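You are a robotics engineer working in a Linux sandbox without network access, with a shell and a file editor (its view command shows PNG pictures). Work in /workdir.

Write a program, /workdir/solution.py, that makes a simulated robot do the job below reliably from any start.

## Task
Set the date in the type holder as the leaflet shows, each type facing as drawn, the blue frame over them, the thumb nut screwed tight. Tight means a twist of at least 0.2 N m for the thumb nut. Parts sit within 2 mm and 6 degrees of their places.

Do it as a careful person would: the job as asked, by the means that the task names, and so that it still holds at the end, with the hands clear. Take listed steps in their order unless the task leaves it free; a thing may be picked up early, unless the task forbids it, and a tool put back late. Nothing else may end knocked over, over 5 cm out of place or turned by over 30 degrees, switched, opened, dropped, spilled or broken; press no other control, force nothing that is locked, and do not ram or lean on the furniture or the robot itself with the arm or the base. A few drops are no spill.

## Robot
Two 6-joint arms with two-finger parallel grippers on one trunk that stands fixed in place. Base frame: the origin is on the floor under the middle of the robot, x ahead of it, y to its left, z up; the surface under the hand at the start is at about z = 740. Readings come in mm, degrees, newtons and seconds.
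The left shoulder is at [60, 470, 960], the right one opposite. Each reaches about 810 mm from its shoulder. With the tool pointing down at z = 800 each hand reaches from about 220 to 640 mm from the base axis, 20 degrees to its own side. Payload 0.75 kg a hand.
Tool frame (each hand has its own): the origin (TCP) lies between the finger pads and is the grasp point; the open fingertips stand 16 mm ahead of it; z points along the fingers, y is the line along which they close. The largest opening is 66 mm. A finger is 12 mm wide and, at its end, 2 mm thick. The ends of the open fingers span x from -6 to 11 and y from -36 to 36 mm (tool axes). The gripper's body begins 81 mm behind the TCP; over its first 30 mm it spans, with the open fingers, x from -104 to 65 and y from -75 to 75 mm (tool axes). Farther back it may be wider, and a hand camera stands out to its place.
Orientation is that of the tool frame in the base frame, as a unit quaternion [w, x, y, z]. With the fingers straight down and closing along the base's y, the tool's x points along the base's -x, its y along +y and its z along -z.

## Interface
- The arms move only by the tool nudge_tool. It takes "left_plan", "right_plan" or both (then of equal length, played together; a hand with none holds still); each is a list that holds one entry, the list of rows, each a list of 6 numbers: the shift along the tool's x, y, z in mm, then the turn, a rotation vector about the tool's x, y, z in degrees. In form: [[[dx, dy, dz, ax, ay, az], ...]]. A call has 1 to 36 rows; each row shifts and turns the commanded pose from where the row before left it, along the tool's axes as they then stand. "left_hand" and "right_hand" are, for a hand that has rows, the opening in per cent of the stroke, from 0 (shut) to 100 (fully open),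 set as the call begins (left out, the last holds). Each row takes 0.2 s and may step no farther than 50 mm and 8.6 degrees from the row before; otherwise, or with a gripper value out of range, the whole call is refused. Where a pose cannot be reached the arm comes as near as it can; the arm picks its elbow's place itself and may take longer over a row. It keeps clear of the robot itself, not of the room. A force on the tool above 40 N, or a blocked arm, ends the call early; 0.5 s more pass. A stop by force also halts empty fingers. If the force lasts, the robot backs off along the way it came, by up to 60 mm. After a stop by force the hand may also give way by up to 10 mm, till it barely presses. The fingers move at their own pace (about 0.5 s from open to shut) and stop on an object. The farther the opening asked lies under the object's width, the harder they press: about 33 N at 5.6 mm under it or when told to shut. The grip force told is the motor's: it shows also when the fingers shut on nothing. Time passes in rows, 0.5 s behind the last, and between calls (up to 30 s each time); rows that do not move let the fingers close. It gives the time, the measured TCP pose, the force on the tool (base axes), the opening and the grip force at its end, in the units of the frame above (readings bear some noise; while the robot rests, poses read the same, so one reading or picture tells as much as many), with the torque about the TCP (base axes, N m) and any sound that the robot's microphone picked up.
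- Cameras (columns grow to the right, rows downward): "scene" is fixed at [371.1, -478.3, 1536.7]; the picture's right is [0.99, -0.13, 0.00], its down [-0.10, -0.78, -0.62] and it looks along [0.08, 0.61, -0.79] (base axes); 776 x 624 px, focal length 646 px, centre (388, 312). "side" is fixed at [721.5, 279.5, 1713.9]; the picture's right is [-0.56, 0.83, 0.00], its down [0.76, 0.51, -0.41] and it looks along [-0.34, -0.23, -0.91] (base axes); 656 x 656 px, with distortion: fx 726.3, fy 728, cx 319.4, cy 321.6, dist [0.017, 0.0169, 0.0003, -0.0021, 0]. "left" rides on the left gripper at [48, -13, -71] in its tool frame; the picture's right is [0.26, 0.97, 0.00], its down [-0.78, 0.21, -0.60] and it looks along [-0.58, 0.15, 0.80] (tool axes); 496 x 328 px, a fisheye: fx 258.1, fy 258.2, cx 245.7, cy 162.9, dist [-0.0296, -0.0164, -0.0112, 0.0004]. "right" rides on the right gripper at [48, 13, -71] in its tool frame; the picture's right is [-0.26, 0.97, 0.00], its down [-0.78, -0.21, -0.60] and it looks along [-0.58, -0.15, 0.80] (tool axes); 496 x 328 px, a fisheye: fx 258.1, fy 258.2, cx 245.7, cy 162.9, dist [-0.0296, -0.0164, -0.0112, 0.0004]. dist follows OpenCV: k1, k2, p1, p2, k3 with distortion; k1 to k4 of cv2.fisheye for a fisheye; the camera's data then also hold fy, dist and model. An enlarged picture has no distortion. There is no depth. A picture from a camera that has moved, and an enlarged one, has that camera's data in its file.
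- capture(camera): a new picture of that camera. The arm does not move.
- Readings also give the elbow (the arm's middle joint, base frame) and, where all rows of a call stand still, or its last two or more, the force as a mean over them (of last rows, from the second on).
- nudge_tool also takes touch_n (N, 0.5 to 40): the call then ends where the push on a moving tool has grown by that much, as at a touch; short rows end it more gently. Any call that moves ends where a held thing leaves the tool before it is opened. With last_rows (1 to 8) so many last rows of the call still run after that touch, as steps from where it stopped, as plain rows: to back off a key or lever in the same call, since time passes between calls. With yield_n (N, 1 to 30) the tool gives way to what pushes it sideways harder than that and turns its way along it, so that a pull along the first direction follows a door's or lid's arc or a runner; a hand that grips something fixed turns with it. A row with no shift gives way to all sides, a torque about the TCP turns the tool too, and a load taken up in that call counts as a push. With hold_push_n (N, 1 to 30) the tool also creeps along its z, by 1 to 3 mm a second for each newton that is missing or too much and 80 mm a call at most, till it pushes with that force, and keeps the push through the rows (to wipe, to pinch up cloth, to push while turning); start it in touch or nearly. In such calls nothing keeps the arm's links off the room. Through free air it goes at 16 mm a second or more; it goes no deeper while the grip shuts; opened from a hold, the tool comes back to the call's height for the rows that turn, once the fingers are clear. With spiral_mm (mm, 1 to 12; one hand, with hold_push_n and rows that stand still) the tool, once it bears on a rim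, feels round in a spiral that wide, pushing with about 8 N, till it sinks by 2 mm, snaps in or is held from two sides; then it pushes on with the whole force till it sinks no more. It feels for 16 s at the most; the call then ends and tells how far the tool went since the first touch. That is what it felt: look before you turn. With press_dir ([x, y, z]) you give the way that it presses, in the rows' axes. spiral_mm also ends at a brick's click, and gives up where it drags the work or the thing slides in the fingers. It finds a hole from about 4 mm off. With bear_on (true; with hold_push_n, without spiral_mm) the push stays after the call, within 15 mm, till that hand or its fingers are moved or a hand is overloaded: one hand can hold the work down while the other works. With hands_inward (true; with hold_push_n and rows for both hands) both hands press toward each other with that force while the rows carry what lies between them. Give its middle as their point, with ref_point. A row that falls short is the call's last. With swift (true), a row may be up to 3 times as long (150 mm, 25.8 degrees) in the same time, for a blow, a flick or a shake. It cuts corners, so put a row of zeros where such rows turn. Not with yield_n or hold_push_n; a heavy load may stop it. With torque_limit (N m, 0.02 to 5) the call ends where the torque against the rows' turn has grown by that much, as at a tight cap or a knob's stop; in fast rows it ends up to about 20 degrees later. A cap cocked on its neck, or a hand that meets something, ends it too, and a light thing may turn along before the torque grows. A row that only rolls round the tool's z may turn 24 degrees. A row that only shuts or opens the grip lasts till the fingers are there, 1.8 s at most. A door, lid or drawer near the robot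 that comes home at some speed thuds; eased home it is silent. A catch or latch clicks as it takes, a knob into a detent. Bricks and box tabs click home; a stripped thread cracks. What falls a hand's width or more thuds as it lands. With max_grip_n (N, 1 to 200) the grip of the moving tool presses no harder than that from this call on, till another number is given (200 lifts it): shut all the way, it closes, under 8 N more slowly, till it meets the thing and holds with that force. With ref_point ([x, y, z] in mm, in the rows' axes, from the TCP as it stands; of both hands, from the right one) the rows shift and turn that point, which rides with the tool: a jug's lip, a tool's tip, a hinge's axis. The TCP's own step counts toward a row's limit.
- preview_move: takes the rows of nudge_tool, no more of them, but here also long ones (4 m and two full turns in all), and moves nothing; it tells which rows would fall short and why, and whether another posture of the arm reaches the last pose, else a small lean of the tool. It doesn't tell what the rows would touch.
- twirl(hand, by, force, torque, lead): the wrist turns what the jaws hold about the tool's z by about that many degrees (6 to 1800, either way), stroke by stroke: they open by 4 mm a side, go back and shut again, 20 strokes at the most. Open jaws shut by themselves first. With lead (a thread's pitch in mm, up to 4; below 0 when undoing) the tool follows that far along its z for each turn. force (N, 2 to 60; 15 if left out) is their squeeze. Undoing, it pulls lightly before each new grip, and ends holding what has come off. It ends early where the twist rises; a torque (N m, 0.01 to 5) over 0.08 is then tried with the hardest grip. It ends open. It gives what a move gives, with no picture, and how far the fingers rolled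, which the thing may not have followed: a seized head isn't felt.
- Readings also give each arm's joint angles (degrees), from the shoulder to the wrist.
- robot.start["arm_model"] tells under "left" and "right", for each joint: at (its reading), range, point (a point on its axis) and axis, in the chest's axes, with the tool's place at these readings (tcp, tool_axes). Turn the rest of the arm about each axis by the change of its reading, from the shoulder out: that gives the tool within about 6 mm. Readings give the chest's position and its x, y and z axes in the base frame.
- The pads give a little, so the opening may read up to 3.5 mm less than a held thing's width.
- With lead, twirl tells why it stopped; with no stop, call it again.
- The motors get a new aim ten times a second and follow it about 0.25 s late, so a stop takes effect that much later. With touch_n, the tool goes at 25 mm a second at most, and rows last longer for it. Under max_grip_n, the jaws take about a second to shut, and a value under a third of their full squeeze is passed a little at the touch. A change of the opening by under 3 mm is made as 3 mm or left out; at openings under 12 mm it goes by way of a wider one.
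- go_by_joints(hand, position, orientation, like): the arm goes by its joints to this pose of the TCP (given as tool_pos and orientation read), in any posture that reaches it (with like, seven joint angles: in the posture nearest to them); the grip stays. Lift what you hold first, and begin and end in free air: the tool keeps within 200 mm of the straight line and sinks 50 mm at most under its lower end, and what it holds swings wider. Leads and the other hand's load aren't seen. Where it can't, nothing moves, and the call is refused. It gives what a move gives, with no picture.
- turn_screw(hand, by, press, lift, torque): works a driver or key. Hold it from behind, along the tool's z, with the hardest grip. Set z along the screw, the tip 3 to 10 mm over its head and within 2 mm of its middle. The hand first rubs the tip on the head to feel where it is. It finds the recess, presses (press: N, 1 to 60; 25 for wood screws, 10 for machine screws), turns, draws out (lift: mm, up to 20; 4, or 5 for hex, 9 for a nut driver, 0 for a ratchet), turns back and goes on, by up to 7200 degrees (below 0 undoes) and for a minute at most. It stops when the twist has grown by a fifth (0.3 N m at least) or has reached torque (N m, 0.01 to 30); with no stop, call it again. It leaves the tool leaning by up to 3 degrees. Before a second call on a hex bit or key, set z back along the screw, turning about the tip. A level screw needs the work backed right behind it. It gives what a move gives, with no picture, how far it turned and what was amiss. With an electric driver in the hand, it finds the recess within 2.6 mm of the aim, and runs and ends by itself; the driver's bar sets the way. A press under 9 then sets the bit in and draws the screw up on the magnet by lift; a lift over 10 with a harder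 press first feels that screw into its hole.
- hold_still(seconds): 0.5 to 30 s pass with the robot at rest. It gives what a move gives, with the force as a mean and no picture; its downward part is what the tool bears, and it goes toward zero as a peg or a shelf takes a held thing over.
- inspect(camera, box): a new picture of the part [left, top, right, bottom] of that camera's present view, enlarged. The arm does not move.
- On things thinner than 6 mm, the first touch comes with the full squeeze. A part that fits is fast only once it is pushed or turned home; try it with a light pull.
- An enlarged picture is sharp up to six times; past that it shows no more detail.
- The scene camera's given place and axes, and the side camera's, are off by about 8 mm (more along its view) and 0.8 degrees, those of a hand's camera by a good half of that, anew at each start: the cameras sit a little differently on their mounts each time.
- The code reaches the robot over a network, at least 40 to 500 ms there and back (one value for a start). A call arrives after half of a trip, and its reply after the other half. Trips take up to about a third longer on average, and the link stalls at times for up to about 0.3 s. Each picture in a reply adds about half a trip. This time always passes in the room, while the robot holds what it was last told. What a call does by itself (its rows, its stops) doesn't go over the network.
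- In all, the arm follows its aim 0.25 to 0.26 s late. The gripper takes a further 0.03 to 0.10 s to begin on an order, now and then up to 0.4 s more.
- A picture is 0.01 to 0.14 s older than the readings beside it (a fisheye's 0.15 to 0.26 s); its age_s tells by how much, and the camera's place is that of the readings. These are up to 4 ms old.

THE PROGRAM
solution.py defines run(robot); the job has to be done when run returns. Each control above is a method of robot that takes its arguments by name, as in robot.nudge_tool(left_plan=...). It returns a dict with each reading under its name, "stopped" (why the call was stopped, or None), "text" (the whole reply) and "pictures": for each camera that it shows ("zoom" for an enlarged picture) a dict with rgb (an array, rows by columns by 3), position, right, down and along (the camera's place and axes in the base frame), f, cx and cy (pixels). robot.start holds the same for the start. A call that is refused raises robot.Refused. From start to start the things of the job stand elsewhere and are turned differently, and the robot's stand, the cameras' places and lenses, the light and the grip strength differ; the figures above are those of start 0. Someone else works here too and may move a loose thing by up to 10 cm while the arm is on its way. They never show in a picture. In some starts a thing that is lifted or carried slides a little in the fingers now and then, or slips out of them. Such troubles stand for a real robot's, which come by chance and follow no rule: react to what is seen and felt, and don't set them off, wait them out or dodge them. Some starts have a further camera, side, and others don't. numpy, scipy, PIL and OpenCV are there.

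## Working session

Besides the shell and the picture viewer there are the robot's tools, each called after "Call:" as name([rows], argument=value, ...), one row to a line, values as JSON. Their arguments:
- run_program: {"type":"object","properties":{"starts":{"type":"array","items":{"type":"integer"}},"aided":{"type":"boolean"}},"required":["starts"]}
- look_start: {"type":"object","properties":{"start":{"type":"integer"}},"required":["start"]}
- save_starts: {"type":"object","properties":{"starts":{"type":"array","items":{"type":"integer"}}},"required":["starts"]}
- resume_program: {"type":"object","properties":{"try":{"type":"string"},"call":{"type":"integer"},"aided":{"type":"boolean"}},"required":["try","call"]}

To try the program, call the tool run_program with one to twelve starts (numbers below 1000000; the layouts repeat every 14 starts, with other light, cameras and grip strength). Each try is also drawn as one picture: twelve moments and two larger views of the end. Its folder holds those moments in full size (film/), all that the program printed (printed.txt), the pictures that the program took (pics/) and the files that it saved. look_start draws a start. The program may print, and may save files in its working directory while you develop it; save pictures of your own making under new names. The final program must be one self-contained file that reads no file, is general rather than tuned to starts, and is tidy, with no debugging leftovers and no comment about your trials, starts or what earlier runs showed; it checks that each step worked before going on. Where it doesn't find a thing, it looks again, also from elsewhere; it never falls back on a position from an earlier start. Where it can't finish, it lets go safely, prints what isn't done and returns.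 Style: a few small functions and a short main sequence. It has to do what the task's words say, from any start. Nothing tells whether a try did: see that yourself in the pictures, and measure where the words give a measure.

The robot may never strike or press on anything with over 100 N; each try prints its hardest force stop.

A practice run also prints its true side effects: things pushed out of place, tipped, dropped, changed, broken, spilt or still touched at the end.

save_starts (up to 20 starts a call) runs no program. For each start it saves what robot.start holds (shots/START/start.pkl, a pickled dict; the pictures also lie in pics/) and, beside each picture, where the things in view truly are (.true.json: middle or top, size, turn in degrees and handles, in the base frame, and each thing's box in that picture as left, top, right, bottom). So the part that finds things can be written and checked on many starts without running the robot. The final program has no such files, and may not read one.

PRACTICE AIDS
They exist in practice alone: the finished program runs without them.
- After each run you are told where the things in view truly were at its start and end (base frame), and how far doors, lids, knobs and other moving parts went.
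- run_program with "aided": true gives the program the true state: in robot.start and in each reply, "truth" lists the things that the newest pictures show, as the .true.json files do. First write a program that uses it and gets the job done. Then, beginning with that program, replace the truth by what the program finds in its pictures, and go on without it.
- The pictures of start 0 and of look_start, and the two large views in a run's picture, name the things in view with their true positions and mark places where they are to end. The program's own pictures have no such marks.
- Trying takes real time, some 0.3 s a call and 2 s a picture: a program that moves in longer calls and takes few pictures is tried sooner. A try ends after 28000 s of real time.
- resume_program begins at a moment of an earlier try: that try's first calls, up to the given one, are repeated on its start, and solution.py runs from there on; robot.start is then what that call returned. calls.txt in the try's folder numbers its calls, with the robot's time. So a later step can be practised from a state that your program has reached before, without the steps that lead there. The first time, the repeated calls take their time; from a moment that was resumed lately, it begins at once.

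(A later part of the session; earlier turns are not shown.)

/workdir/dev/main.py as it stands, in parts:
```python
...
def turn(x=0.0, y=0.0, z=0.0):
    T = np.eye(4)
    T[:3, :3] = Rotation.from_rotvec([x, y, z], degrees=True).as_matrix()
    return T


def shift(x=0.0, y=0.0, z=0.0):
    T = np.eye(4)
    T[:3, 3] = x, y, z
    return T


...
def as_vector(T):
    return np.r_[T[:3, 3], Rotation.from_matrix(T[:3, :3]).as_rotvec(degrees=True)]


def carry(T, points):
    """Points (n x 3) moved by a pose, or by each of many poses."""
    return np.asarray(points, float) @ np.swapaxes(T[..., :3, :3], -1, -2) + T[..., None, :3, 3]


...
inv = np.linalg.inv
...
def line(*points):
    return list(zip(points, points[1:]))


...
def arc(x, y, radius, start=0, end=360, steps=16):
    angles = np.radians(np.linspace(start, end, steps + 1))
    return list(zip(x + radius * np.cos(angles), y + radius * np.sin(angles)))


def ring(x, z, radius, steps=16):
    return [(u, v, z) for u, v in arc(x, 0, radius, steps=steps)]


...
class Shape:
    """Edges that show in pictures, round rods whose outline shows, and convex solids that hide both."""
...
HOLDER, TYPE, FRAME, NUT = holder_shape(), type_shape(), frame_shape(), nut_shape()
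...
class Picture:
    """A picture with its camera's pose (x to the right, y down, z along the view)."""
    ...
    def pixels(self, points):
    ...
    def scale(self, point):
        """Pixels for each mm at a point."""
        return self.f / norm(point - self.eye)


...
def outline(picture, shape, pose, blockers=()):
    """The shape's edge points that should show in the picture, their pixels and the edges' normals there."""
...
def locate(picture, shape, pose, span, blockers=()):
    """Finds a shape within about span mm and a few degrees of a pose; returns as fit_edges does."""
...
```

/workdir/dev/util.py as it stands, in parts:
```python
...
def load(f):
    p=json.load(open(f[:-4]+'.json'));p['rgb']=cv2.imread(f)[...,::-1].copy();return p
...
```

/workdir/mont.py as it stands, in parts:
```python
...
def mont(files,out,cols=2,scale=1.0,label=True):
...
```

```bash
cd /workdir; cat dev/p1_geom.py dev/p2_vision.py
```

```text
"""Sets the date 27.12 K in the type holder, lays the blue frame over it and tightens the thumb nut.

Lengths are in mm and angles in degrees; poses are 4 x 4 matrices in the base frame. The fixed cameras
find the parts roughly. Each grasp and each fit is steered by the hand's camera, which matches the
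parts' edges to the shapes below. Parts that lie badly or far away are first set down in a better place.
"""
import itertools

import cv2
import numpy as np
from scipy.spatial import ConvexHull
from scipy.spatial.transform import Rotation

TABLE = 740.0
UP = np.array([0.0, 0.0, 1.0])
# The leaflet's types in the order of its steps: the glyph and its pocket's place along the holder.
DATE = (("2", 44.5), ("7", 26.0), ("1", -1.05), ("2", -19.6), ("K", -44.6))
POCKET_FLOOR, POCKET_RIM, FRAME_SEAT, NUT_SEAT, STUD_TOP, STUD_X = 11.8, 21.0, 24.5, 29.5, 41.3, 88.0


class Failed(Exception):
    """A step did not work; the message says which."""


# ---------------------------------------------------------------- poses

def turn(x=0.0, y=0.0, z=0.0):
    T = np.eye(4)
    T[:3, :3] = Rotation.from_rotvec([x, y, z], degrees=True).as_matrix()
    return T


def shift(x=0.0, y=0.0, z=0.0):
    T = np.eye(4)
    T[:3, 3] = x, y, z
    return T


def as_pose(v):
    return shift(*v[:3]) @ turn(*v[3:])


def as_vector(T):
    return np.r_[T[:3, 3], Rotation.from_matrix(T[:3, :3]).as_rotvec(degrees=True)]


def carry(T, points):
    """Points (n x 3) moved by a pose, or by each of many poses."""
    return np.asarray(points, float) @ np.swapaxes(T[..., :3, :3], -1, -2) + T[..., None, :3, 3]


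def placed(T, point):
    """The pose T with its origin put at a point."""
    return shift(*(point - T[:3, 3])) @ T


def swing(a, b):
    """The shortest turn that takes direction a to direction b."""
    axis = np.cross(a, b)
    return turn(*unit(axis) * np.degrees(np.arctan2(norm(axis), np.dot(a, b))))


def apart(A, B):
    """The distance and the angle between two poses."""
    v = as_vector(inv(A) @ B)
    return norm(v[:3]), norm(v[3:])


def norm(v):
    return np.linalg.norm(v, axis=-1)


def unit(v):
    return v / (norm(v)[..., None] + 1e-12)


inv = np.linalg.inv


# ---------------------------------------------------------------- shapes of the things

def line(*points):
    return list(zip(points, points[1:]))


def rectangle(x0, x1, y0, y1, z):
    return line((x0, y0, z), (x1, y0, z), (x1, y1, z), (x0, y1, z), (x0, y0, z))


def box_edges(x0, x1, y0, y1, z0, z1):
    posts = [((x, y, z0), (x, y, z1)) for x in (x0, x1) for y in (y0, y1)]
    return rectangle(x0, x1, y0, y1, z0) + rectangle(x0, x1, y0, y1, z1) + posts


def box(x0, x1, y0, y1, z0, z1):
    return np.array(list(itertools.product((x0, x1), (y0, y1), (z0, z1))), float)


def arc(x, y, radius, start=0, end=360, steps=16):
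    angles = np.radians(np.linspace(start, end, steps + 1))
    return list(zip(x + radius * np.cos(angles), y + radius * np.sin(angles)))


def ring(x, z, radius, steps=16):
    return [(u, v, z) for u, v in arc(x, 0, radius, steps=steps)]


def along(edges, spacing):
    """Points along straight edges, and the edges' directions there."""
    points, ways = [], []
    for a, b in np.array(edges, float):
        n = max(1, round(norm(b - a) / spacing))
        points += [a + (b - a) * (k + 0.5) / n for k in range(n)]
        ways += [unit(b - a)] * n
    return np.array(points), np.array(ways)


class Shape:
    """Edges that show in pictures, round rods whose outline shows, and convex solids that hide both."""

    def __init__(self, edges, solids, spacing, rods=(), twins=(np.eye(4),)):
        self.points, self.ways = along(edges, spacing)
        self.spacing, self.rods, self.twins = spacing, rods, twins
        self.solids = [np.array(s, float) for s in solids]
        self.faces = [np.unique(ConvexHull(s).equations.round(5), axis=0) for s in self.solids]
        self.corners = np.vstack(self.solids)
        self.low, self.high = self.corners.min(0), self.corners.max(0)
        self.middle, self.radius = (self.low + self.high) / 2, norm(self.high - self.low) / 2

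    def hides(self, points, eye):
        hidden = np.zeros(len(points), bool)
        for faces in self.faces:
            start = points @ faces[:, :3].T + faces[:, 3] + 0.25
            slope = (eye - points) @ faces[:, :3].T + 1e-9
            enter = np.where(slope < 0, -start / slope, 0).max(1)
            leave = np.where(slope > 0, -start / slope, 1).min(1)
            hidden |= np.maximum(enter, 0) < np.minimum(leave, 1)
        return hidden

    def seen_from(self, eye):
        """Points on the edges that show from a place, and the edges' directions there."""
        points, ways = self.points, self.ways
        for a, b, radius in self.rods:
            a, b = np.array(a, float), np.array(b, float)
            side = unit(np.cross(b - a, eye - a)) * radius
            p, w = along([(a + side, b + side), (a - side, b - side)], self.spacing)
            points, ways = np.vstack([points, p]), np.vstack([ways, w])
        shown = ~self.hides(points, eye)
        return points[shown], ways[shown]


def holder_shape():
    """The handle points along -x and the front, with the label, faces -y."""
    dot = (10.3, 14.55, -8.9, -4.2, 20.9, 40.6)
    edges = box_edges(*dot) + box_edges(-104, 104, -24.1, 24.1, 0, 24.5)[8:] + rectangle(-104, 104, -24.1, 24.1, 0)
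    solids = [box(*dot), box(-104, 104, -24.1, 24.1, 0, POCKET_FLOOR), box(-169, -112, -7, 7, 5, 20)]
    for s in (1, -1):
        edges += rectangle(72.4 * s, 104 * s, -24.1, 24.1, 24.5)
        edges += [((-72.4, y * s, 21), (72.4, y * s, 21)) for y in (16, 24.1)]
        solids += [box(72.4 * s, 104 * s, -24.1, 24.1, 0, 24.5), box(-72.4, 72.4, 16 * s, 24.1 * s, 0, 21)]
    for x0, x1 in ((-71, -54.4), (-34.85, -29.35), (8.7, 16.2), (54.3, 71)):
        edges += rectangle(x0, x1, -14.55, 14.55, 20.9)
        solids.append(box(x0, x1, -14.55, 14.55, 0, 20.9))
    edges += line(*ring(STUD_X, STUD_TOP, 3.1, 10)) + line(*ring(-STUD_X, 36.2, 2.1, 8))
    solids += [box(85.5, 90.5, -2.5, 2.5, 24, 41), box(-90.5, -85.5, -2.5, 2.5, 24, 35)]
    rods = [((STUD_X, 0, 26), (STUD_X, 0, 39), 4), ((-STUD_X, 0, 26), (-STUD_X, 0, 32), 4),
            ((-120, 0, 12.7), (-160, 0, 12.7), 10.55)]
    return Shape(edges, solids, 2.5, rods)


def type_shape():
    foot, head = (-8, 8, -14, 14, 0, 12.7), (-7.85, 7.85, -9.95, 9.95, 12.7, 28.9)
    return Shape(box_edges(*foot) + box_edges(*head)[4:], [box(*foot), box(*head[:4], 12, 28.9)], 1.5,
                 twins=(np.eye(4), turn(z=180)))


def frame_shape():
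    edges = []
    for z, s in itertools.product((0, 5), (1, -1)):
        edges += [((-98, 21 * s, z), (98, 21 * s, z)), ((104 * s, -15, z), (104 * s, 15, z)),
                  ((-55, 11.1 * s, z), (55, 11.1 * s, z)), ((55 * s, -11.1, z), (55 * s, 11.1, z))]
    edges += line(*ring(STUD_X, 5, 4.6, 12)) + line(*ring(-STUD_X, 5, 4.6, 12))
    solids = [b for s in (1, -1) for b in (box(55 * s, 104 * s, -21, 21, 0, 5), box(-104, 104, 11.1 * s, 21 * s, 0, 5))]
    over = shift(z=5) @ turn(x=180)
    return Shape(edges, solids, 2.5, twins=(np.eye(4), turn(z=180), over, over @ turn(z=180)))


def nut_shape():
    edges = [e for z in (0, 12) for radius, steps in ((13.3, 36), (4, 16)) for e in line(*ring(0, z, radius, steps))]
    twins = [turn(z=z) @ T for z in range(0, 360, 30) for T in (np.eye(4), shift(z=12) @ turn(x=180))]
    return Shape(edges, [ring(0, 0, 13.3) + ring(0, 12, 13.3)], 1.5, [((0, 0, 2), (0, 0, 10), 13.7)], twins)


def finger_shape(gap):
    """Both fingers in the tool's frame, with the edges of their outline as the hand's camera sees it."""
    edges, solids = [], []
    for s in (1, -1):
        def at(x, y, z):
            return x, s * (gap / 2 + y), z
        edges += line(at(-16.9, 3.86, -24), at(-3, 0, 16), at(6.95, 0, 16)) + line(at(6.95, 1.76, 16), at(13.05, 15.05, -14))
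        solids.append([at(-3, 0, 16), at(6.95, 0, 16), at(-3, 1.76, 16), at(6.95, 1.76, 16),
                       at(-23, 5.5, -42), at(30, 5.5, -42), at(-13, 27.5, -42), at(18.8, 27.5, -42)])
    return Shape(edges, solids, 1.0)


HOLDER, TYPE, FRAME, NUT = holder_shape(), type_shape(), frame_shape(), nut_shape()

# The middle lines of the mirrored glyphs on a type's face.
GLYPHS = {
    "1": [[(3, 4), (-0.8, 7), (-0.8, -7)]],
    "2": [arc(0, 3.3, 4, 10, 215) + [(4.1, -7.1), (-4.1, -7.1)]],
    "3": [arc(0, 3.6, 3.5, 30, 270) + arc(0, -3.3, 3.8, 90, 325)],
    "5": [[(-4, 7.1), (3.3, 7.1)] + arc(0.3, -2.8, 4.3, 40, 320)],
    "7": [[(4, 7.1), (-4.4, 7.1), (1, -6.9)]],
    "K": [[(3.9, 7), (3.9, -7.1)], [(3.9, -1.6), (-4.4, 6.8)], [(0.8, 1), (-4.4, -7.1)]],
}


class Thing:
    def __init__(self, shape, pose, glyph=None):
        self.shape, self.pose, self.glyph = shape, pose, glyph

    @property
    def middle(self):
        return carry(self.pose, [self.shape.middle])[0]

    def hides(self, points, eye):
        back = inv(self.pose)
        return self.shape.hides(carry(back, points), carry(back, [eye])[0])


# ---------------------------------------------------------------- pictures

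class Picture:
    """A picture with its camera's pose (x to the right, y down, z along the view)."""

    def __init__(self, data, pose=None):
        self.rgb, self.f = data["rgb"], float(data["f"])
        self.focal = np.array([self.f, data.get("fy", self.f)])
        self.centre = np.array([data["cx"], data["cy"]]) - 0.5
        self.size = np.array(self.rgb.shape[1::-1])
        self.fisheye, self.dist = data.get("model") == "fisheye", np.array(data.get("dist", np.zeros(5)), float)
        if pose is None:
            axes = Rotation.from_matrix(np.array([data["right"], data["down"], data["along"]]).T)
            pose = as_pose(np.r_[data["position"], axes.as_rotvec(degrees=True)])
        self.pose = pose
        self.tone = cv2.GaussianBlur(np.sqrt(self.rgb.astype(np.float32) * 255), (0, 0), 0.8)

    @property
    def eye(self):
        return self.pose[:3, 3]

    def pixels(self, points):
        X = (points - self.eye) @ self.pose[:3, :3]
        side, k = norm(X[..., :2]) + 1e-9, self.dist
        if self.fisheye:
            a = np.minimum(np.arctan2(side, X[..., 2]), 1.3)
            r = a * (1 + k[0] * a ** 2 + k[1] * a ** 4 + k[2] * a ** 6 + k[3] * a ** 8)
        else:
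            r = np.minimum(side / np.maximum(X[..., 2], 1e-3), 5)
            r = r * (1 + k[0] * np.minimum(r, 1) ** 2 + k[1] * np.minimum(r, 1) ** 4)
        return X[..., :2] * (r / side)[..., None] * self.focal + self.centre

    def ray(self, pixel):
        way = unit(np.r_[(pixel - self.centre) / self.focal, 1])
        for _ in range(30):
            miss = (pixel - self.pixels(self.eye + self.pose[:3, :3] @ way)) / self.focal
            way = unit(way + np.r_[miss, 0] * 0.8)
        return self.pose[:3, :3] @ way

    def on_level(self, pixel, z):
        ray = self.ray(pixel)
        return self.eye + ray * (z - self.eye[2]) / min(ray[2], -1e-3)

    def shows(self, pixels, border=4):
        return ((pixels > border) & (pixels < self.size - border - 1)).all(-1)

    def scale(self, point):
        """Pixels for each mm at a point."""
        return self.f / norm(point - self.eye)


def sample(image, pixels):
    """The image's values at an array (rows x columns x 2) of pixels."""
    pixels = pixels.astype(np.float32)
    return cv2.remap(image, pixels[..., 0], pixels[..., 1], cv2.INTER_CUBIC, borderMode=cv2.BORDER_REPLICATE)


def outline(picture, shape, pose, blockers=()):
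    """The shape's edge points that should show in the picture, their pixels and the edges' normals there."""
    points, ways = shape.seen_from(carry(inv(pose), [picture.eye])[0])
    world = carry(pose, points)
    pixels = picture.pixels(world)
    tangent = picture.pixels(world + 0.1 * ways @ pose[:3, :3].T) - pixels
    keep = picture.shows(pixels) & (norm(tangent) > 0.015 * picture.scale(world))
    for thing in blockers:
        keep[keep] = ~thing.hides(world[keep], picture.eye)
    return points[keep], pixels[keep], unit(tangent[keep])[:, ::-1] * [-1, 1]


def nearest_edges(picture, pixels, normals, reach):
    """How far along each normal the picture has a clear edge (nan for none)."""
    step = max(0.5, reach / 16)
    offsets = np.arange(-reach - step, reach + 1.5 * step, step)
    lines = pixels[:, None] + offsets[:, None] * normals[:, None]
    profile = sum(sample(picture.tone, lines + k * normals[:, None, ::-1] * [-1, 1]) for k in (-1.5, 0, 1.5)) / 3
    slope = norm(profile[:, 2:] - profile[:, :-2]) / (2 * step)
    before, peak, after, offsets = slope[:, :-2], slope[:, 1:-1], slope[:, 2:], offsets[2:-2]
    merit = np.sqrt(peak) * np.exp(-1.5 * (offsets / reach) ** 2) * ((peak >= before) & (peak > after) & (peak > 2.5))
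    best = np.arange(len(pixels)), merit.argmax(1)
    fine = (before - after)[best] / (2 * np.minimum((before - 2 * peak + after)[best], -1e-6))
    return np.where(merit[best] > 0, offsets[best[1]] + step * np.clip(fine, -1, 1), np.nan)


def fit_edges(pictures, shape, pose, blockers=(), reach=8.0, trust=(30, 30, 30, 10, 10, 10)):
    """Moves the shape till its edges lie on those of the pictures, searching that many pixels wide at first.

    trust tells how far the given pose may be off. Returns the pose and the share of the edges that were found.
    """
    first, found = pose, 0.0
    for width in np.r_[np.geomspace(reach, 2.5, 6), 2.0, 2.0]:
        rows, misses, count = [], [], 0
        for picture in pictures:
            points, pixels, normals = outline(picture, shape, pose, blockers)
            if len(points) < 5:
                continue
            miss = nearest_edges(picture, pixels, normals, width)
            moved = picture.pixels(carry(pose @ NUDGES, points)) - pixels
            rows.append((moved * normals).sum(2).T[np.isfinite(miss)] / 0.01)
            misses.append(miss[np.isfinite(miss)])
            count += len(points)
        if count < 20:
            return first, 0.0
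        J, miss = np.vstack(rows), np.concatenate(misses)
        stiff, step = 1 / np.square(trust), np.zeros(6)
        for _ in range(6):
            weight = 1 / (1 + ((miss - J @ step) / (0.25 * width)) ** 2)
            step = np.linalg.solve((J.T * weight) @ J + np.diag(stiff),
                                   (J.T * weight) @ miss - stiff * as_vector(inv(first) @ pose))
        pose, found = pose @ as_pose(step), np.sum(np.abs(miss - J @ step) < 1.3) / count
    return pose, found


NUDGES = np.array([as_pose(v) for v in 0.01 * np.eye(6)])


def edge_maps(picture, shrink, pad):
    """For each of eight directions, where the shrunken picture has an edge across it."""
    small = cv2.resize(picture.tone, None, fx=1 / shrink, fy=1 / shrink, interpolation=cv2.INTER_AREA)
    gx, gy = cv2.Sobel(small, -1, 1, 0) / 8, cv2.Sobel(small, -1, 0, 1) / 8
    maps = []
    for a in np.arange(8) * np.pi / 8:
        across, slant = norm(gx * np.cos(a) + gy * np.sin(a)), norm(gy * np.cos(a) - gx * np.sin(a))
        edge = np.clip(across - 2 * slant, 0, 8).astype(np.float32)
        maps.append(np.pad(cv2.GaussianBlur(edge, (0, 0), 1.2) - cv2.GaussianBlur(edge, (0, 0), 6), pad))
    return np.array(maps)


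def slide_onto_edges(picture, shape, poses, span, blockers=(), keep=3):
    """Slides each pose up to span mm across the view; returns those that then match the picture's edges best."""
    middle = carry(poses[0], [shape.middle])[0]
    shrink = float(np.clip(picture.scale(middle) * 0.6, 1, 8))
    n = int(span * picture.scale(middle) / shrink) + 1
    maps, ranked = edge_maps(picture, shrink, n), []
    for pose in poses:
        points, pixels, normals = (a[::2] for a in outline(picture, shape, pose, blockers))
        if len(points) < 10:
            continue
        bins = np.round(np.arctan2(normals[:, 1], normals[:, 0]) * 8 / np.pi).astype(int) % 8
        cells = np.minimum(((pixels + 0.5) / shrink).astype(int), np.array(maps.shape[:0:-1]) - 2 * n - 1)
        score = sum(maps[k, v:v + 2 * n + 1, u:u + 2 * n + 1] for k, (u, v) in zip(bins, cells))
        v, u = np.unravel_index(score.argmax(), score.shape)
        ranked.append((score[v, u] / np.sqrt(len(points)), pose, points, pixels + shrink * np.array([u - n, v - n])))
    ranked.sort(key=lambda entry: -entry[0])
    return [pose_for_pixels(picture, *entry[1:]) for entry in ranked[:keep]], shrink


def pose_for_pixels(picture, pose, points, pixels):
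    """The pose near the given one that puts the points at those pixels."""
    for _ in range(3):
        now = picture.pixels(carry(pose, points))
        J = (picture.pixels(carry(pose @ NUDGES, points)) - now).reshape(6, -1).T / 0.01
        pose = pose @ as_pose(np.linalg.solve(J.T @ J + np.diag([0.01] * 3 + [5.0] * 3), J.T @ (pixels - now).ravel()))
    return pose


def locate(picture, shape, pose, span, blockers=()):
    """Finds a shape within about span mm and a few degrees of a pose; returns as fit_edges does."""
    middle = carry(pose, [shape.middle])[0]
    depths, twists = np.arange(-0.7, 0.71, 0.35) * span, np.arange(-6, 7, 2) if shape.radius > 50 else (0,)
    poses = [shift(*unit(middle - picture.eye) * d) @ placed(turn(z=a) @ pose, pose[:3, 3]) for d in depths for a in twists]
    starts, shrink = slide_onto_edges(picture, shape, poses, span, blockers)
    fits = [fit_edges([picture], shape, start, blockers, 3 * shrink + 2) for start in starts]
    return max(fits, key=lambda fit: fit[1], default=(pose, 0.0))


def glyph_template(strokes):
    image = np.zeros((76, 56), np.float32)
    cv2.polylines(image, [np.round(np.array(s) * 4 + [27.5, 37.5]).astype(np.int32) for s in strokes], False, 1.0, 10)
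    return cv2.GaussianBlur(image, (0, 0), 1.5)


TEMPLATES = {glyph: glyph_template(strokes) for glyph, strokes in GLYPHS.items()}


def read_glyph(picture, pose, blockers=()):
    """The glyph on a type (None if it can't be read), and its pose turned so that the glyph stands along +y."""
    x, y = np.meshgrid((np.arange(56) - 27.5) / 4, (np.arange(76) - 37.5) / 4)
    face = carry(pose, np.c_[x.ravel(), y.ravel(), np.full(x.size, 29.8)])
    pixels = picture.pixels(face)
    if unit(picture.eye - face.mean(0)) @ pose[:3, 2] < 0.3 or not picture.shows(pixels, 0).all():
        return None, pose
    shown = np.ones(x.size, bool)
    for thing in blockers:
        shown &= ~thing.hides(face, picture.eye)
    if shown.mean() < 0.7:
        return None, pose
    dark = -sample(picture.tone[..., 0], pixels.reshape(76, 56, 2)).ravel()[shown]
    matches = sorted(((np.corrcoef(dark, template.ravel()[::way][shown])[0, 1], glyph, way)
                      for glyph, template in TEMPLATES.items() for way in (1, -1)), reverse=True)
    match, glyph, way = matches[0]
    if not match > max(0.6, matches[1][0] + 0.06):
        return None, pose
    return glyph, pose @ turn(z=90 - 90 * way)
```

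```bash
cd /workdir; cat dev/p3_arm.py dev/build.py dev/t3.py dev/util.py
```

```text
# ---------------------------------------------------------------- the arms

SHOULDER = {"left": np.array([60.0, 470.0, 960.0]), "right": np.array([60.0, -470.0, 960.0])}
UPPER_ARM, ARM_BEND, FOREARM, HAND = 305.9, 11.31, 300.0, 199.8
JOINT_LOW, JOINT_HIGH = np.array([-170, -100, 22, -165, 14, -168]), np.array([170, 68, 170, 165, 120, 168])
STICTION = np.array([0.25, 0.55, 0.35, 0.12, 0.12, 0.35])  # how far a motor's aim must lead before its joint moves
STROKE, TIP = 66.0, 16.0


def tool_pose(side, q):
    """The tool's pose for six joint angles: swivel, shoulder, elbow, roll, pitch, roll."""
    upper = shift(*SHOULDER[side]) @ turn(z=q[0]) @ turn(y=q[1] + ARM_BEND) @ shift(z=UPPER_ARM)
    fore = upper @ turn(y=q[2] - ARM_BEND) @ shift(z=FOREARM)
    return fore @ turn(z=q[3]) @ turn(y=q[4]) @ turn(z=q[5]) @ shift(z=HAND)


def joints(side, T):
    """The joint angles for one tool pose or many. A pose too far away gives the stretched arm."""
    x, y, z = np.moveaxis(T[..., :3, 3] - HAND * T[..., :3, 2] - SHOULDER[side], -1, 0)
    d = np.clip(np.sqrt(x * x + y * y + z * z), 20, UPPER_ARM + FOREARM - 0.01)
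    swivel = np.arctan2(y, x)
    upper = np.arctan2(np.hypot(x, y), z) - np.arccos((UPPER_ARM ** 2 + d * d - FOREARM ** 2) / (2 * UPPER_ARM * d))
    elbow = np.arccos((d * d - UPPER_ARM ** 2 - FOREARM ** 2) / (2 * UPPER_ARM * FOREARM))
    fore = Rotation.from_euler("ZY", np.stack([swivel, upper + elbow], -1).reshape(-1, 2)).as_matrix()
    M = np.swapaxes(fore, 1, 2).reshape(*x.shape, 3, 3) @ T[..., :3, :3]
    wrist = (np.arctan2(M[..., 1, 2], M[..., 0, 2]), np.arccos(np.clip(M[..., 2, 2], -1, 1)),
             np.arctan2(M[..., 2, 1], -M[..., 2, 0]))
    return np.degrees(np.stack([swivel, upper, elbow, *wrist], -1)) + [0, -ARM_BEND, ARM_BEND, 0, 0, 0]


def leeway(side, T):
    """By how many degrees the joints keep inside their working range at these poses (below 0: out of reach)."""
    q = joints(side, T)
    return np.minimum(q - JOINT_LOW, JOINT_HIGH - q).min(-1)


class Arm:
    """One arm with its hand and camera. It moves by the readings and corrects their tilt by what it sees."""

    def __init__(self, robot, side):
        self.robot, self.side, self.reply = robot, side, robot.start
        self.level = np.eye(4)  # turns the tool's orientation as read into the true one
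        self.drift = np.zeros(6)  # how far the joints come to rest off their aim, beyond the usual sag
        self.aim = None  # the commanded pose, while it is known
        self.wide = Picture(robot.start["pictures"][side])
        self.mount = self.given_mount = inv(self.reading) @ self.wide.pose
        self.calibrated = False

    @property
    def reading(self):
        w, x, y, z = self.reply[self.side + "_orientation"]
        return as_pose(np.r_[self.reply[self.side + "_tool_pos"], Rotation.from_quat([x, y, z, w]).as_rotvec(degrees=True)])

    @property
    def pose(self):
        return placed(self.level @ self.reading, self.reading[:3, 3])

    @property
    def q(self):
        return joints(self.side, self.reading)

    @property
    def gap(self):
        return self.reply[self.side + "_finger_gap"]

    @property
    def fingers(self):
        return Thing(finger_shape(self.gap), self.pose)

    def joints_for(self, pose):
        q = joints(self.side, placed(inv(self.level) @ pose, pose[:3, 3]))
        return np.clip(q, JOINT_LOW - [4, 3, 8, 8, 8, 6], JOINT_HIGH + [4, 2.5, 6, 8, 5, 6])

    def sag(self, q):
        reach = np.sin(np.radians([q[1] + ARM_BEND, q[1] + q[2]]))
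        return self.drift + [0, 0.75 * reach[0] + 0.55 * reach[1], 0.52 * reach[1], 0, 0, 0]

    def command(self, path, **options):
        """Sends the motors' aim through a list of joint angles."""
        poses = [self.aim] + [tool_pose(self.side, q) for q in path]
        rows = []
        for a, b in zip(poses, poses[1:]):
            step = as_vector(inv(a) @ b)
            n = int(max(norm(step[:3]) / 45, norm(step[3:]) / 8)) + 1
            rows += [as_vector(inv(as_pose(step * k / n)) @ as_pose(step * (k + 1) / n)).tolist() for k in range(n)]
        for k in range(0, len(rows), 36):
            self.reply = self.robot.nudge_tool(**{self.side + "_plan": [rows[k:k + 36]]}, **options)
            if self.reply["stopped"]:
                self.lose_aim()
                raise Failed(f"the {self.side} arm was stopped: {self.reply['stopped']}")
        self.aim = poses[-1]

    def lose_aim(self):
        self.aim, self.aim_known = tool_pose(self.side, self.q - self.sag(self.q)), False

    def regain_aim(self):
        """Makes the commanded pose a known one again; the hand must be in free air."""
        q = self.q - self.sag(self.q)
        self.aim = tool_pose(self.side, q)
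        x, y, z, w = Rotation.from_matrix(self.aim[:3, :3]).as_quat().tolist()
        like = np.insert(q * ([-1, 1, 1, -1, 1, -1] if self.side == "left" else 1), 2, 0).tolist()
        self.reply = self.robot.go_by_joints(hand=self.side, position=self.aim[:3, 3].tolist(), orientation=[w, x, y, z], like=like)
        self.aim_known = True

    def follow(self, path, learn=True, **options):
        """Brings the joints themselves through a list of angles, leading each by its sag and its stiction."""
        steps = np.diff([self.q] + path, axis=0)
        moving = np.abs(steps.sum(0)) > 0.04
        lead = np.where(moving, np.sign(steps[len(steps) // 2:].sum(0)) * STICTION, 0)
        self.command([q + lead - self.sag(q) for q in path], **options)
        if learn:
            self.drift = np.clip(self.drift + 0.4 * np.clip(self.q - path[-1], -0.6, 0.6) * moving, -1.5, 1.5)

    def sweep(self, q, **options):
        """Moves through free air by the joints, starting and ending gently."""
        start, far = self.q, apart(self.reading, tool_pose(self.side, q))[0]
        n = int(max(far / 25, np.abs(q - start).max() / 6)) + 2
        self.follow([start + (q - start) * (1 - np.cos(np.pi * (k + 1) / n)) / 2 for k in range(n)], **options)

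    def glide(self, pose, pace=8.0, **options):
        """Moves on a straight line."""
        start = self.pose
        step = as_vector(inv(start) @ pose)
        n = int(max(norm(step[:3]) / pace, norm(step[3:]) / 4)) + 1
        self.follow([self.joints_for(start @ as_pose(step * (k + 1) / n)) for k in range(n)], **options)

    def settle(self, pose, within, point=(0, 0, TIP), tries=7):
        """Moves to a pose till a point of the tool is that near its place. The wrist alone does the last bit."""
        for _ in range(tries):
            now = self.pose
            miss = carry(pose, [point])[0] - carry(now, [point])[0]
            if norm(miss[:2]) < within and abs(miss[2]) < within + 0.7 and apart(now, pose)[1] < 0.7 + within:
                return True
            wrist = carry(now, [(0, 0, -HAND)])[0]
            aimed = swing(pose[:3, :3] @ np.add(point, (0, 0, HAND)), carry(pose, [point])[0] - wrist) @ pose
            aimed = placed(aimed, wrist) @ shift(z=HAND)
            short = carry(aimed, [point])[0] - carry(pose, [point])[0]
            if apart(aimed, pose)[1] < 0.6 and norm(short[:2]) < within / 2 and abs(short[2]) < within + 0.7:
                self.follow([self.joints_for(aimed)])
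            else:
                self.glide(pose)
        return False

    def grip(self, gap):
        """Opens or shuts the fingers where the hand is."""
        self.reply = self.robot.nudge_tool(**{self.side + "_plan": [[[0.0] * 6] * 5],
                                              self.side + "_hand": float(np.clip(100 * gap / STROKE, 0, 100))})

    def look(self, point=None, radius=None):
        """The hand camera's whole view, or that within a radius of a point, enlarged."""
        self.wide.pose = self.pose @ self.mount
        if point is None:
            return Picture(self.robot.capture(camera=self.side)["pictures"][self.side], self.wide.pose)
        return enlarge(self.robot, self.side, self.wide, point, radius)

    def calibrate(self):
        """Finds how the camera sits on its mount from the open fingertips in its picture."""
        self.mount, open_fingers = self.given_mount, finger_shape(self.gap)
        open_fingers.faces = []
        picture = self.look(carry(self.pose, [(0, 0, 8)])[0], 48)
        poses = [shift(*picture.pose[:3, 2] * d) @ self.pose for d in range(-15, 16, 3)]
        starts, shrink = slide_onto_edges(picture, open_fingers, poses, 16)
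        starts = [placed(self.pose, carry(start, [(0, 0, TIP)])[0]) @ shift(z=-TIP) for start in starts]
        seen, found = max((fit_edges([picture], open_fingers, start, (), 3 * shrink + 2, (30, 30, 30, 0.1, 0.1, 0.1))
                           for start in starts), key=lambda fit: fit[1], default=(None, 0))
        if found > 0.7:
            self.mount, self.calibrated = inv(seen) @ picture.pose, True
        return found

    def level_by(self, pose):
        """Corrects the tool's tilt by a thing that rests flat; returns the thing's pose, corrected alike."""
        axes = np.vstack([pose[:3, :3].T, -pose[:3, :3].T])
        up = axes[axes[:, 2].argmax()]
        level = swing(inv(self.level)[:3, :3] @ up, UP)
        if norm(as_vector(level)[3:]) > 9:
            return pose
        seen = inv(self.pose) @ pose
        self.level = level
        return self.pose @ seen


def enlarge(robot, camera, wide, point, radius):
    """An enlarged picture of what a camera shows within a radius of a point."""
    half = np.clip(radius * wide.scale(point), wide.size[0] / 14, wide.size[1] / 2 - 1)
    middle = np.clip(wide.pixels(point), half, wide.size - half)
    corners = np.r_[middle - half, middle + half].round().astype(int).tolist()
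    return Picture(robot.inspect(camera=camera, box=corners)["pictures"]["zoom"], wide.pose)


import glob
open('/workdir/dev/main.py','w').write(''.join(open(f).read() for f in sorted(glob.glob('/workdir/dev/p[0-9]_*.py'))).rstrip()+'\n')
from main import *
import pickle,time
np.set_printoptions(precision=2,suppress=True,linewidth=200)
q=np.array([-40,30,70,20,60,100.]);print(joints('left',tool_pose('left',q)))
o=pickle.load(open('../runs/006_start0/out.pkl','rb'))
for i,(t,h,p) in enumerate(o):
    if t['name']=='finger': continue
    sh=TYPE if t['name'].endswith(' type') else NUT if 'nut' in t['name'] else FRAME
    W=shift(*t['centre'][:2],t['foot_top_z'][0])@turn(z=t['yaw']);P=Picture(p);t0=time.time()
    T,f=locate(P,sh,W,25);g=read_glyph(P,T)[0] if sh is TYPE else ''
    print(i,t['name'][:12],h,round(f,2),as_vector(inv(W)@T).round(1),g,round(time.time()-t0,2))
import json,cv2,numpy as np,glob,sys
sys.path.insert(0,'/workdir/dev');sys.path.insert(0,'/workdir')
from kin import *
from mont import mont
def load(f):
    p=json.load(open(f[:-4]+'.json'));p['rgb']=cv2.imread(f)[...,::-1].copy();return p
def unproj(p,uv,z):
    C=campose(p);d=C[:3,:3]@[(uv[0]-p['cx'])/p['f'],(uv[1]-p['cy'])/p['f'],1]
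    return C[:3,3]+d*(z-C[2,3])/d[2]
np.set_printoptions(precision=2,suppress=True,linewidth=200)
```

View /workdir/start0/pics/000_scene.png

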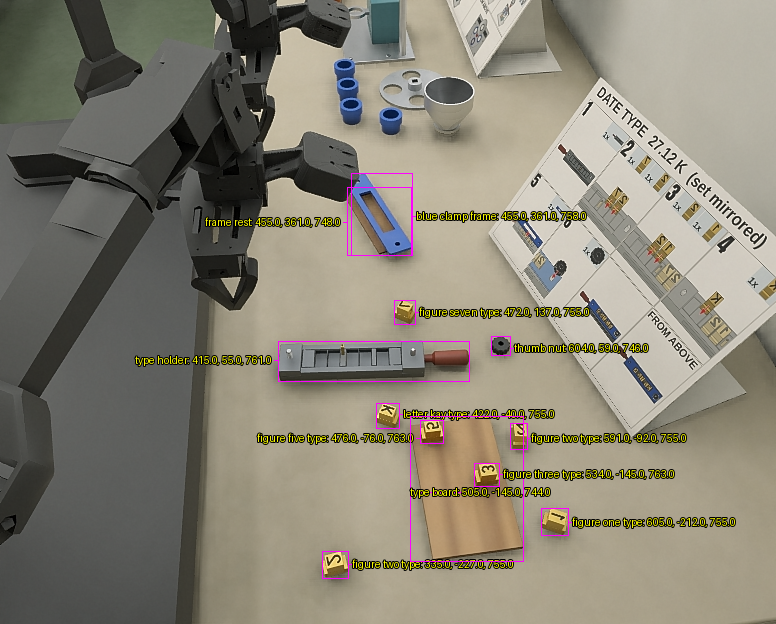

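```bash
cd /workdir/dev; python3 t3.py; cat ../shots/0/pics/000_scene.true.json | head -c 2500; ls ../shots/0/pics; cat ../mont.py
```

```text
[-40.  30.  70.  20.  60. 100.]
0 figure one t scene 0.98 [ 4.2  9.9  2.8  0.6 -0.9  0.3] 1 0.16
1 figure one t side 0.93 [12.5  6.6 11.   0.2 -1.2  0.2] 1 0.11
2 letter kay t scene 0.98 [-1.6 -7.8 -4.  -0.4  0.8 -0.1] K 0.1
3 letter kay t side 0.94 [-16.   -5.1  -1.4  -0.9   0.8  -0.4] K 0.09
4 figure two t scene 0.91 [-8.6  4.7 -2.8  1.4  0.3  0.4] 2 0.09
5 figure two t side 0.97 [-2.3 16.1  5.2  2.8 -0.2  0.3] 2 0.1
6 figure seven scene 0.95 [ 0.1 -7.8 -5.5 -0.7  0.5  0.1] 7 0.11
7 figure seven side 0.99 [-12.2  -7.4   0.3  -0.7   0.7  -0.4] 7 0.11
8 figure two t scene 0.7 [ 7.8  4.2 -4.3  1.1 -1.6  0.2] 2 0.13
9 figure two t side 0.97 [14.5 -3.2 10.4 -0.7 -0.9 -0.5] 2 0.11
10 blue clamp f scene 1.0 [13.9  1.7  1.5 -0.1 -1.1  0.3]  0.33
11 blue clamp f side 1.0 [12.6 -0.9  8.4 -0.5 -1.2  0.4]  0.22
12 thumb nut scene 0.65 [17.3 -2.1 13.7 -0.5 -7.7 -3.2]  0.08
13 thumb nut side 0.69 [ 9.5 -0.  21.6 -2.5 -2.4 -5.4]  0.07
14 figure five  scene 0.99 [ 6.1  6.6 -2.3  0.3 -0.9  0. ] 5 0.06
15 figure five  side 0.99 [16.6 -2.   1.3 -0.7 -1.  -0.4] 5 0.06
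16 figure three scene 0.96 [ 6.8  7.2 -1.   0.3 -1.  -0. ] 3 0.06
17 figure three side 0.98 [17.6 -1.4  1.9 -0.4 -1.   0.1] 3 0.06
26 figure one t right 0.96 [-11.5   6.5  -3.2   2.5  -0.9   3.1] 1 0.04
27 figure one t right 0.97 [-8.1 -0.9 -5.3  1.  -1.   3.2] 1 0.04
28 figure one t right 0.84 [ 0.9 11.3 -0.9  2.5 -1.9  2.2] 1 0.04
29 letter kay t right 0.89 [11.6  0.9 -2.2 -2.1 -0.3  3.4] K 0.04
30 letter kay t right 0.97 [ 7.3  3.7 -4.4 -0.8  0.4  3.4] K 0.04
31 letter kay t right 0.99 [  4.8 -10.9  -1.1  -2.6   0.7   2. ] K 0.05
32 figure two t right 0.94 [-7.6 -9.3 -3.   1.   2.7  3.7] 2 0.06
33 figure two t right 0.94 [-2.1 -6.9 -5.   0.9  1.   3. ] 2 0.06
34 figure two t right 0.98 [-10.2   2.8  -1.6   1.4   2.4   2.3] 2 0.06
35 figure seven left 0.87 [-6.  -9.2  4.  -1.8  1.9 -0.6] 7 0.06
36 figure seven left 0.96 [-3.5 -6.6  0.8 -1.   1.3  1. ] 7 0.06
37 figure seven left 0.93 [-10.7  -6.   -2.8  -3.4   3.2  -0.5] 7 0.05
38 figure two t right 0.96 [-2.7  8.2 -6.6  0.8 -1.3  3.4] 2 0.05
39 figure two t right 0.98 [-1.7  6.7 -7.  -0.2 -2.1  3.7] 2 0.04
40 figure two t right 0.87 [ 6.7  5.6 -7.3  0.3 -0.9  2. ] 2 0.05
41 blue clamp f left 0.9 [ 7.   6.   2.9  1.3 -1.   1.9]  0.26
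42 blue clamp f left 0.88 [ 4.1  3.9 -0.8  2.8 -0.3  2.1]  0.34
43 blue clamp f left 0.99 [ 7.8  0.1 -2.4  1.7 -1.   0.7]  0.36
44 thumb nut left 0.62 [  8.    3.2   7.5  -0.9  -0.9 -12.8]  0.07
45 figure five  right 0.96 [-10.3   6.9  -2.9   2.3  -0.7   3.6] 5 0.08
46 figure five  right 0.98 [-8.8  0.5 -5.5  0.4 -0.9  3.5] 5 0.09
47 figure five  right 0.94 [ 2.9 13.  -2.9  3.2 -1.8  2.4] 5 0.07
48 figure three right 0.97 [-8.2  8.5 -2.2  2.2 -1.3  2.8] 3 0.06
49 figure three right 0.99 [-8.3  1.1 -4.2  0.5 -0.9  3.5] 3 0.06
50 figure three right 0.96 [ 4.3 10.1 -1.9  1.6 -2.   2.4] 3 0.06
{"time_s": 0.0, "things": [{"name": "type holder", "centre": [415.0, 55.0, 761.0], "size": [273.0, 48.0, 41.0], "yaw": 174.0, "tilt": 0, "foot_top_z": [740.0, 781.0], "box": [278, 341, 469, 381]}, {"name": "figure one type", "centre": [605.0, -212.0, 755.0], "size": [16.0, 28.0, 31.0], "yaw": -118.0, "tilt": 0, "foot_top_z": [740.0, 770.0], "box": [541, 508, 568, 535]}, {"name": "letter kay type", "centre": [422.0, -40.0, 755.0], "size": [16.0, 28.0, 31.0], "yaw": 62.0, "tilt": 0, "foot_top_z": [740.0, 770.0], "box": [376, 403, 399, 428]}, {"name": "figure two type", "centre": [591.0, -92.0, 755.0], "size": [16.0, 28.0, 31.0], "yaw": 170.0, "tilt": 0, "foot_top_z": [740.0, 770.0], "box": [510, 423, 527, 449]}, {"name": "figure seven type", "centre": [472.0, 137.0, 755.0], "size": [16.0, 28.0, 31.0], "yaw": 54.0, "tilt": 0, "foot_top_z": [740.0, 770.0], "box": [394, 300, 415, 324]}, {"name": "figure two type", "centre": [335.0, -227.0, 755.0], "size": [16.0, 28.0, 31.0], "yaw": -83.0, "tilt": 0, "foot_top_z": [740.0, 770.0], "box": [322, 551, 348, 578]}, {"name": "blue clamp frame", "centre": [455.0, 361.0, 758.0], "size": [208.0, 42.0, 5.0], "yaw": -74.0, "tilt": 0, "foot_top_z": [756.0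, 761.0], "box": [351, 173, 412, 255]}, {"name": "thumb nut", "centre": [604.0, 59.0, 746.0], "size": [28.0, 28.0, 12.0], "yaw": -75.0, "tilt": 0, "foot_top_z": [740.0, 752.0], "box": [491, 336, 510, 355]}, {"name": "figure five type", "centre": [476.0, -76.0, 763.0], "size": [16.0, 28.0, 31.0], "yaw": -90.0, "tilt": 0, "foot_top_z": [748.0, 778.0], "box": [420, 420, 443, 443]}, {"name": "frame rest", "centre": [455.0, 361.0, 748.0], "size": [160.0, 60.0, 16.0], "yaw": -74.0, "tilt": 0, "foot_top_z": [740.0, 756.0], "box": [347, 187, 411, 255]}, {"name": "type board", "centre": [505.0, -145.0, 744.0], "size": [180.0, 110.0, 8.0], "yaw": -90.0, "tilt": 0, "foot_top_z": [740.0, 748.0], "box": [410, 416, 523, 561]}, {"name": "figure three type", "centre": [534.0, -145.0, 763.0], "size": [16.0, 28.0, 31.0], "yaw": -90.0, "tilt": 0, "foot_top_z": [748.0, 778.0], "box": [474, 463, 499, 486]}]}000_left.json
000_left.png
000_left.true.json
000_right.json
000_right.png
000_right.true.json
000_scene.json
000_scene.png
000_scene.true.json
000_side.json
000_side.png
000_side.true.json
import sys,cv2,numpy as np,glob
def mont(files,out,cols=2,scale=1.0,label=True):
    ims=[cv2.imread(f) if isinstance(f,str) else f for f in files]
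    ims=[cv2.resize(i,None,fx=scale,fy=scale,interpolation=cv2.INTER_AREA if scale<1 else cv2.INTER_CUBIC) for i in ims]
    h=max(i.shape[0] for i in ims);w=max(i.shape[1] for i in ims)
    rows=(len(ims)+cols-1)//cols
    M=np.zeros((rows*h,cols*w,3),np.uint8)
    for k,i in enumerate(ims):
        r,c=divmod(k,cols);M[r*h:r*h+i.shape[0],c*w:c*w+i.shape[1]]=i
        if label and isinstance(files[k],str): cv2.putText(M,files[k].split('/')[-1][:-4],(c*w+3,r*h+14),0,0.45,(0,0,255),1)
    cv2.imwrite(out,M)
if __name__=='__main__':
    mont(sys.argv[4:],sys.argv[1],int(sys.argv[2]),float(sys.argv[3]))
```

```bash
cd /workdir/dev; cat > t4.py <<'E'
from main import *
import pickle
from util import mont
o=pickle.load(open('../runs/006_start0/out.pkl','rb'))
ims=[]
for i in (12,13,44):
    t,h,p=o[i]
    W=shift(*t['centre'][:2],t['foot_top_z'][0])@turn(z=t['yaw']);P=Picture(p)
    T,f=locate(P,NUT,W,25)
    c=P.pixels(carry(T,[(0,0,6)]))[0];r=int(24*P.scale(T[:3,3]))
    im=cv2.getRectSubPix(p['rgb'][...,::-1].copy(),(2*r,2*r),tuple(c));print(r)
    im=(np.sqrt(im/255.)*255).astype(np.uint8)
    ims.append(cv2.resize(im,(400,400),interpolation=cv2.INTER_CUBIC))
mont(ims,'../v/a.png',3)
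E
python3 t4.py
```

```text
108
113
126
```

View /workdir/v/a.png

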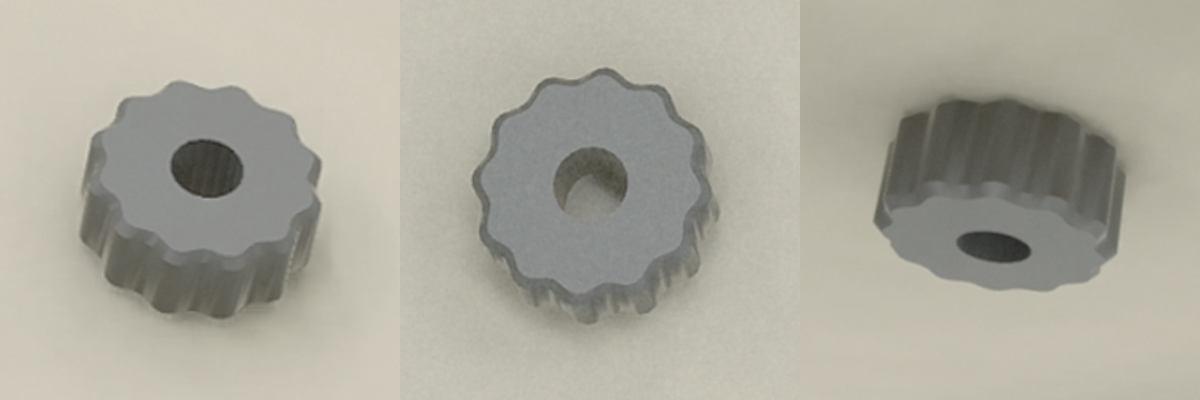

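```bash
cd /workdir/dev; cat > t4.py <<'E'
from main import *
import pickle
from util import mont
np.set_printoptions(precision=2,suppress=True,linewidth=200)
o=pickle.load(open('../runs/006_start0/out.pkl','rb'))
def nut(dep=1.3,ch=0.8,rh=4.2,pw=1.0,bot=0.6):
    def rim(z,inset):
        a=np.radians(np.arange(0,361,5));r=14-inset-dep*np.abs(np.sin(6*a))**pw
        return list(zip(r*np.cos(a),r*np.sin(a),z+0*a))
    edges=line(*rim(12-ch,0))+line(*rim(bot,0))+line(*ring(0,12,rh,20))
    rods=[((x,y,1.5),(x,y,10.5),2) for x,y in arc(0,0,12,steps=12)[1:]]
    return Shape(edges,[ring(0,0.3,12.9,24)+ring(0,11.2,12.9,24)+ring(0,12,12,24)],1.2,[((0,0,2),(0,0,10),13.8)])
def draw(P,sh,T,r=20):
    c=P.pixels(carry(T,[sh.middle]))[0];R=int(r*P.scale(T[:3,3]))
    im=cv2.getRectSubPix(P.rgb[...,::-1].copy(),(2*R,2*R),tuple(c));im=(np.sqrt(im/255.)*255).astype(np.uint8)
    im=cv2.resize(im,(440,440),interpolation=cv2.INTER_CUBIC)
    for u in outline(P,sh,T)[1]:
        v=(u-c)*440/(2*R)+219.5;cv2.circle(im,tuple((v*16).astype(int)),12,(0,0,255),-1,cv2.LINE_AA,4)
    return im
def run(sh,show=False):
    ims=[];fs=[]
    for i in (12,13,44):
        t,h,p=o[i]
        W=shift(*t['centre'][:2],t['foot_top_z'][0])@turn(z=t['yaw']);P=Picture(p)
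        T,f=max((locate(P,sh,W@turn(z=a),25) for a in (0,10,20)),key=lambda x:x[1])
        fs.append(f)
        if show: print(f,as_vector(inv(W)@T));ims.append(draw(P,sh,T))
    if show: mont(ims,'../v/a.png',3)
    return np.array(fs)
if __name__=='__main__':
  for kw in [{},dict(dep=1.0),dict(dep=1.6),dict(ch=.5),dict(ch=1.2),dict(rh=4.0),dict(rh=4.4),dict(pw=2),dict(pw=1.5),dict(bot=0),dict(bot=1)]:
    print(kw,run(nut(**kw)))
  run(nut(),True)
E
python3 t4.py
```

```text
{} [0.85 0.89 0.83]
{'dep': 1.0} [0.83 0.82 0.83]
{'dep': 1.6} [0.81 0.76 0.76]
{'ch': 0.5} [0.82 0.77 0.74]
{'ch': 1.2} [0.9  0.76 0.86]
{'rh': 4.0} [0.8  0.75 0.82]
{'rh': 4.4} [0.84 0.88 0.79]
{'pw': 2} [0.91 0.84 0.82]
{'pw': 1.5} [0.89 0.86 0.79]
{'bot': 0} [0.86 0.88 0.84]
{'bot': 1} [0.91 0.88 0.85]
0.8513513513513513 [12.28  1.63  6.48  0.96 -0.   15.3 ]
0.891156462585034 [ 9.95 -0.27 21.52 -1.49 -1.21 14.8 ]
0.8285714285714286 [ 5.72  1.45  8.96  1.13 -3.49 16.99]
```

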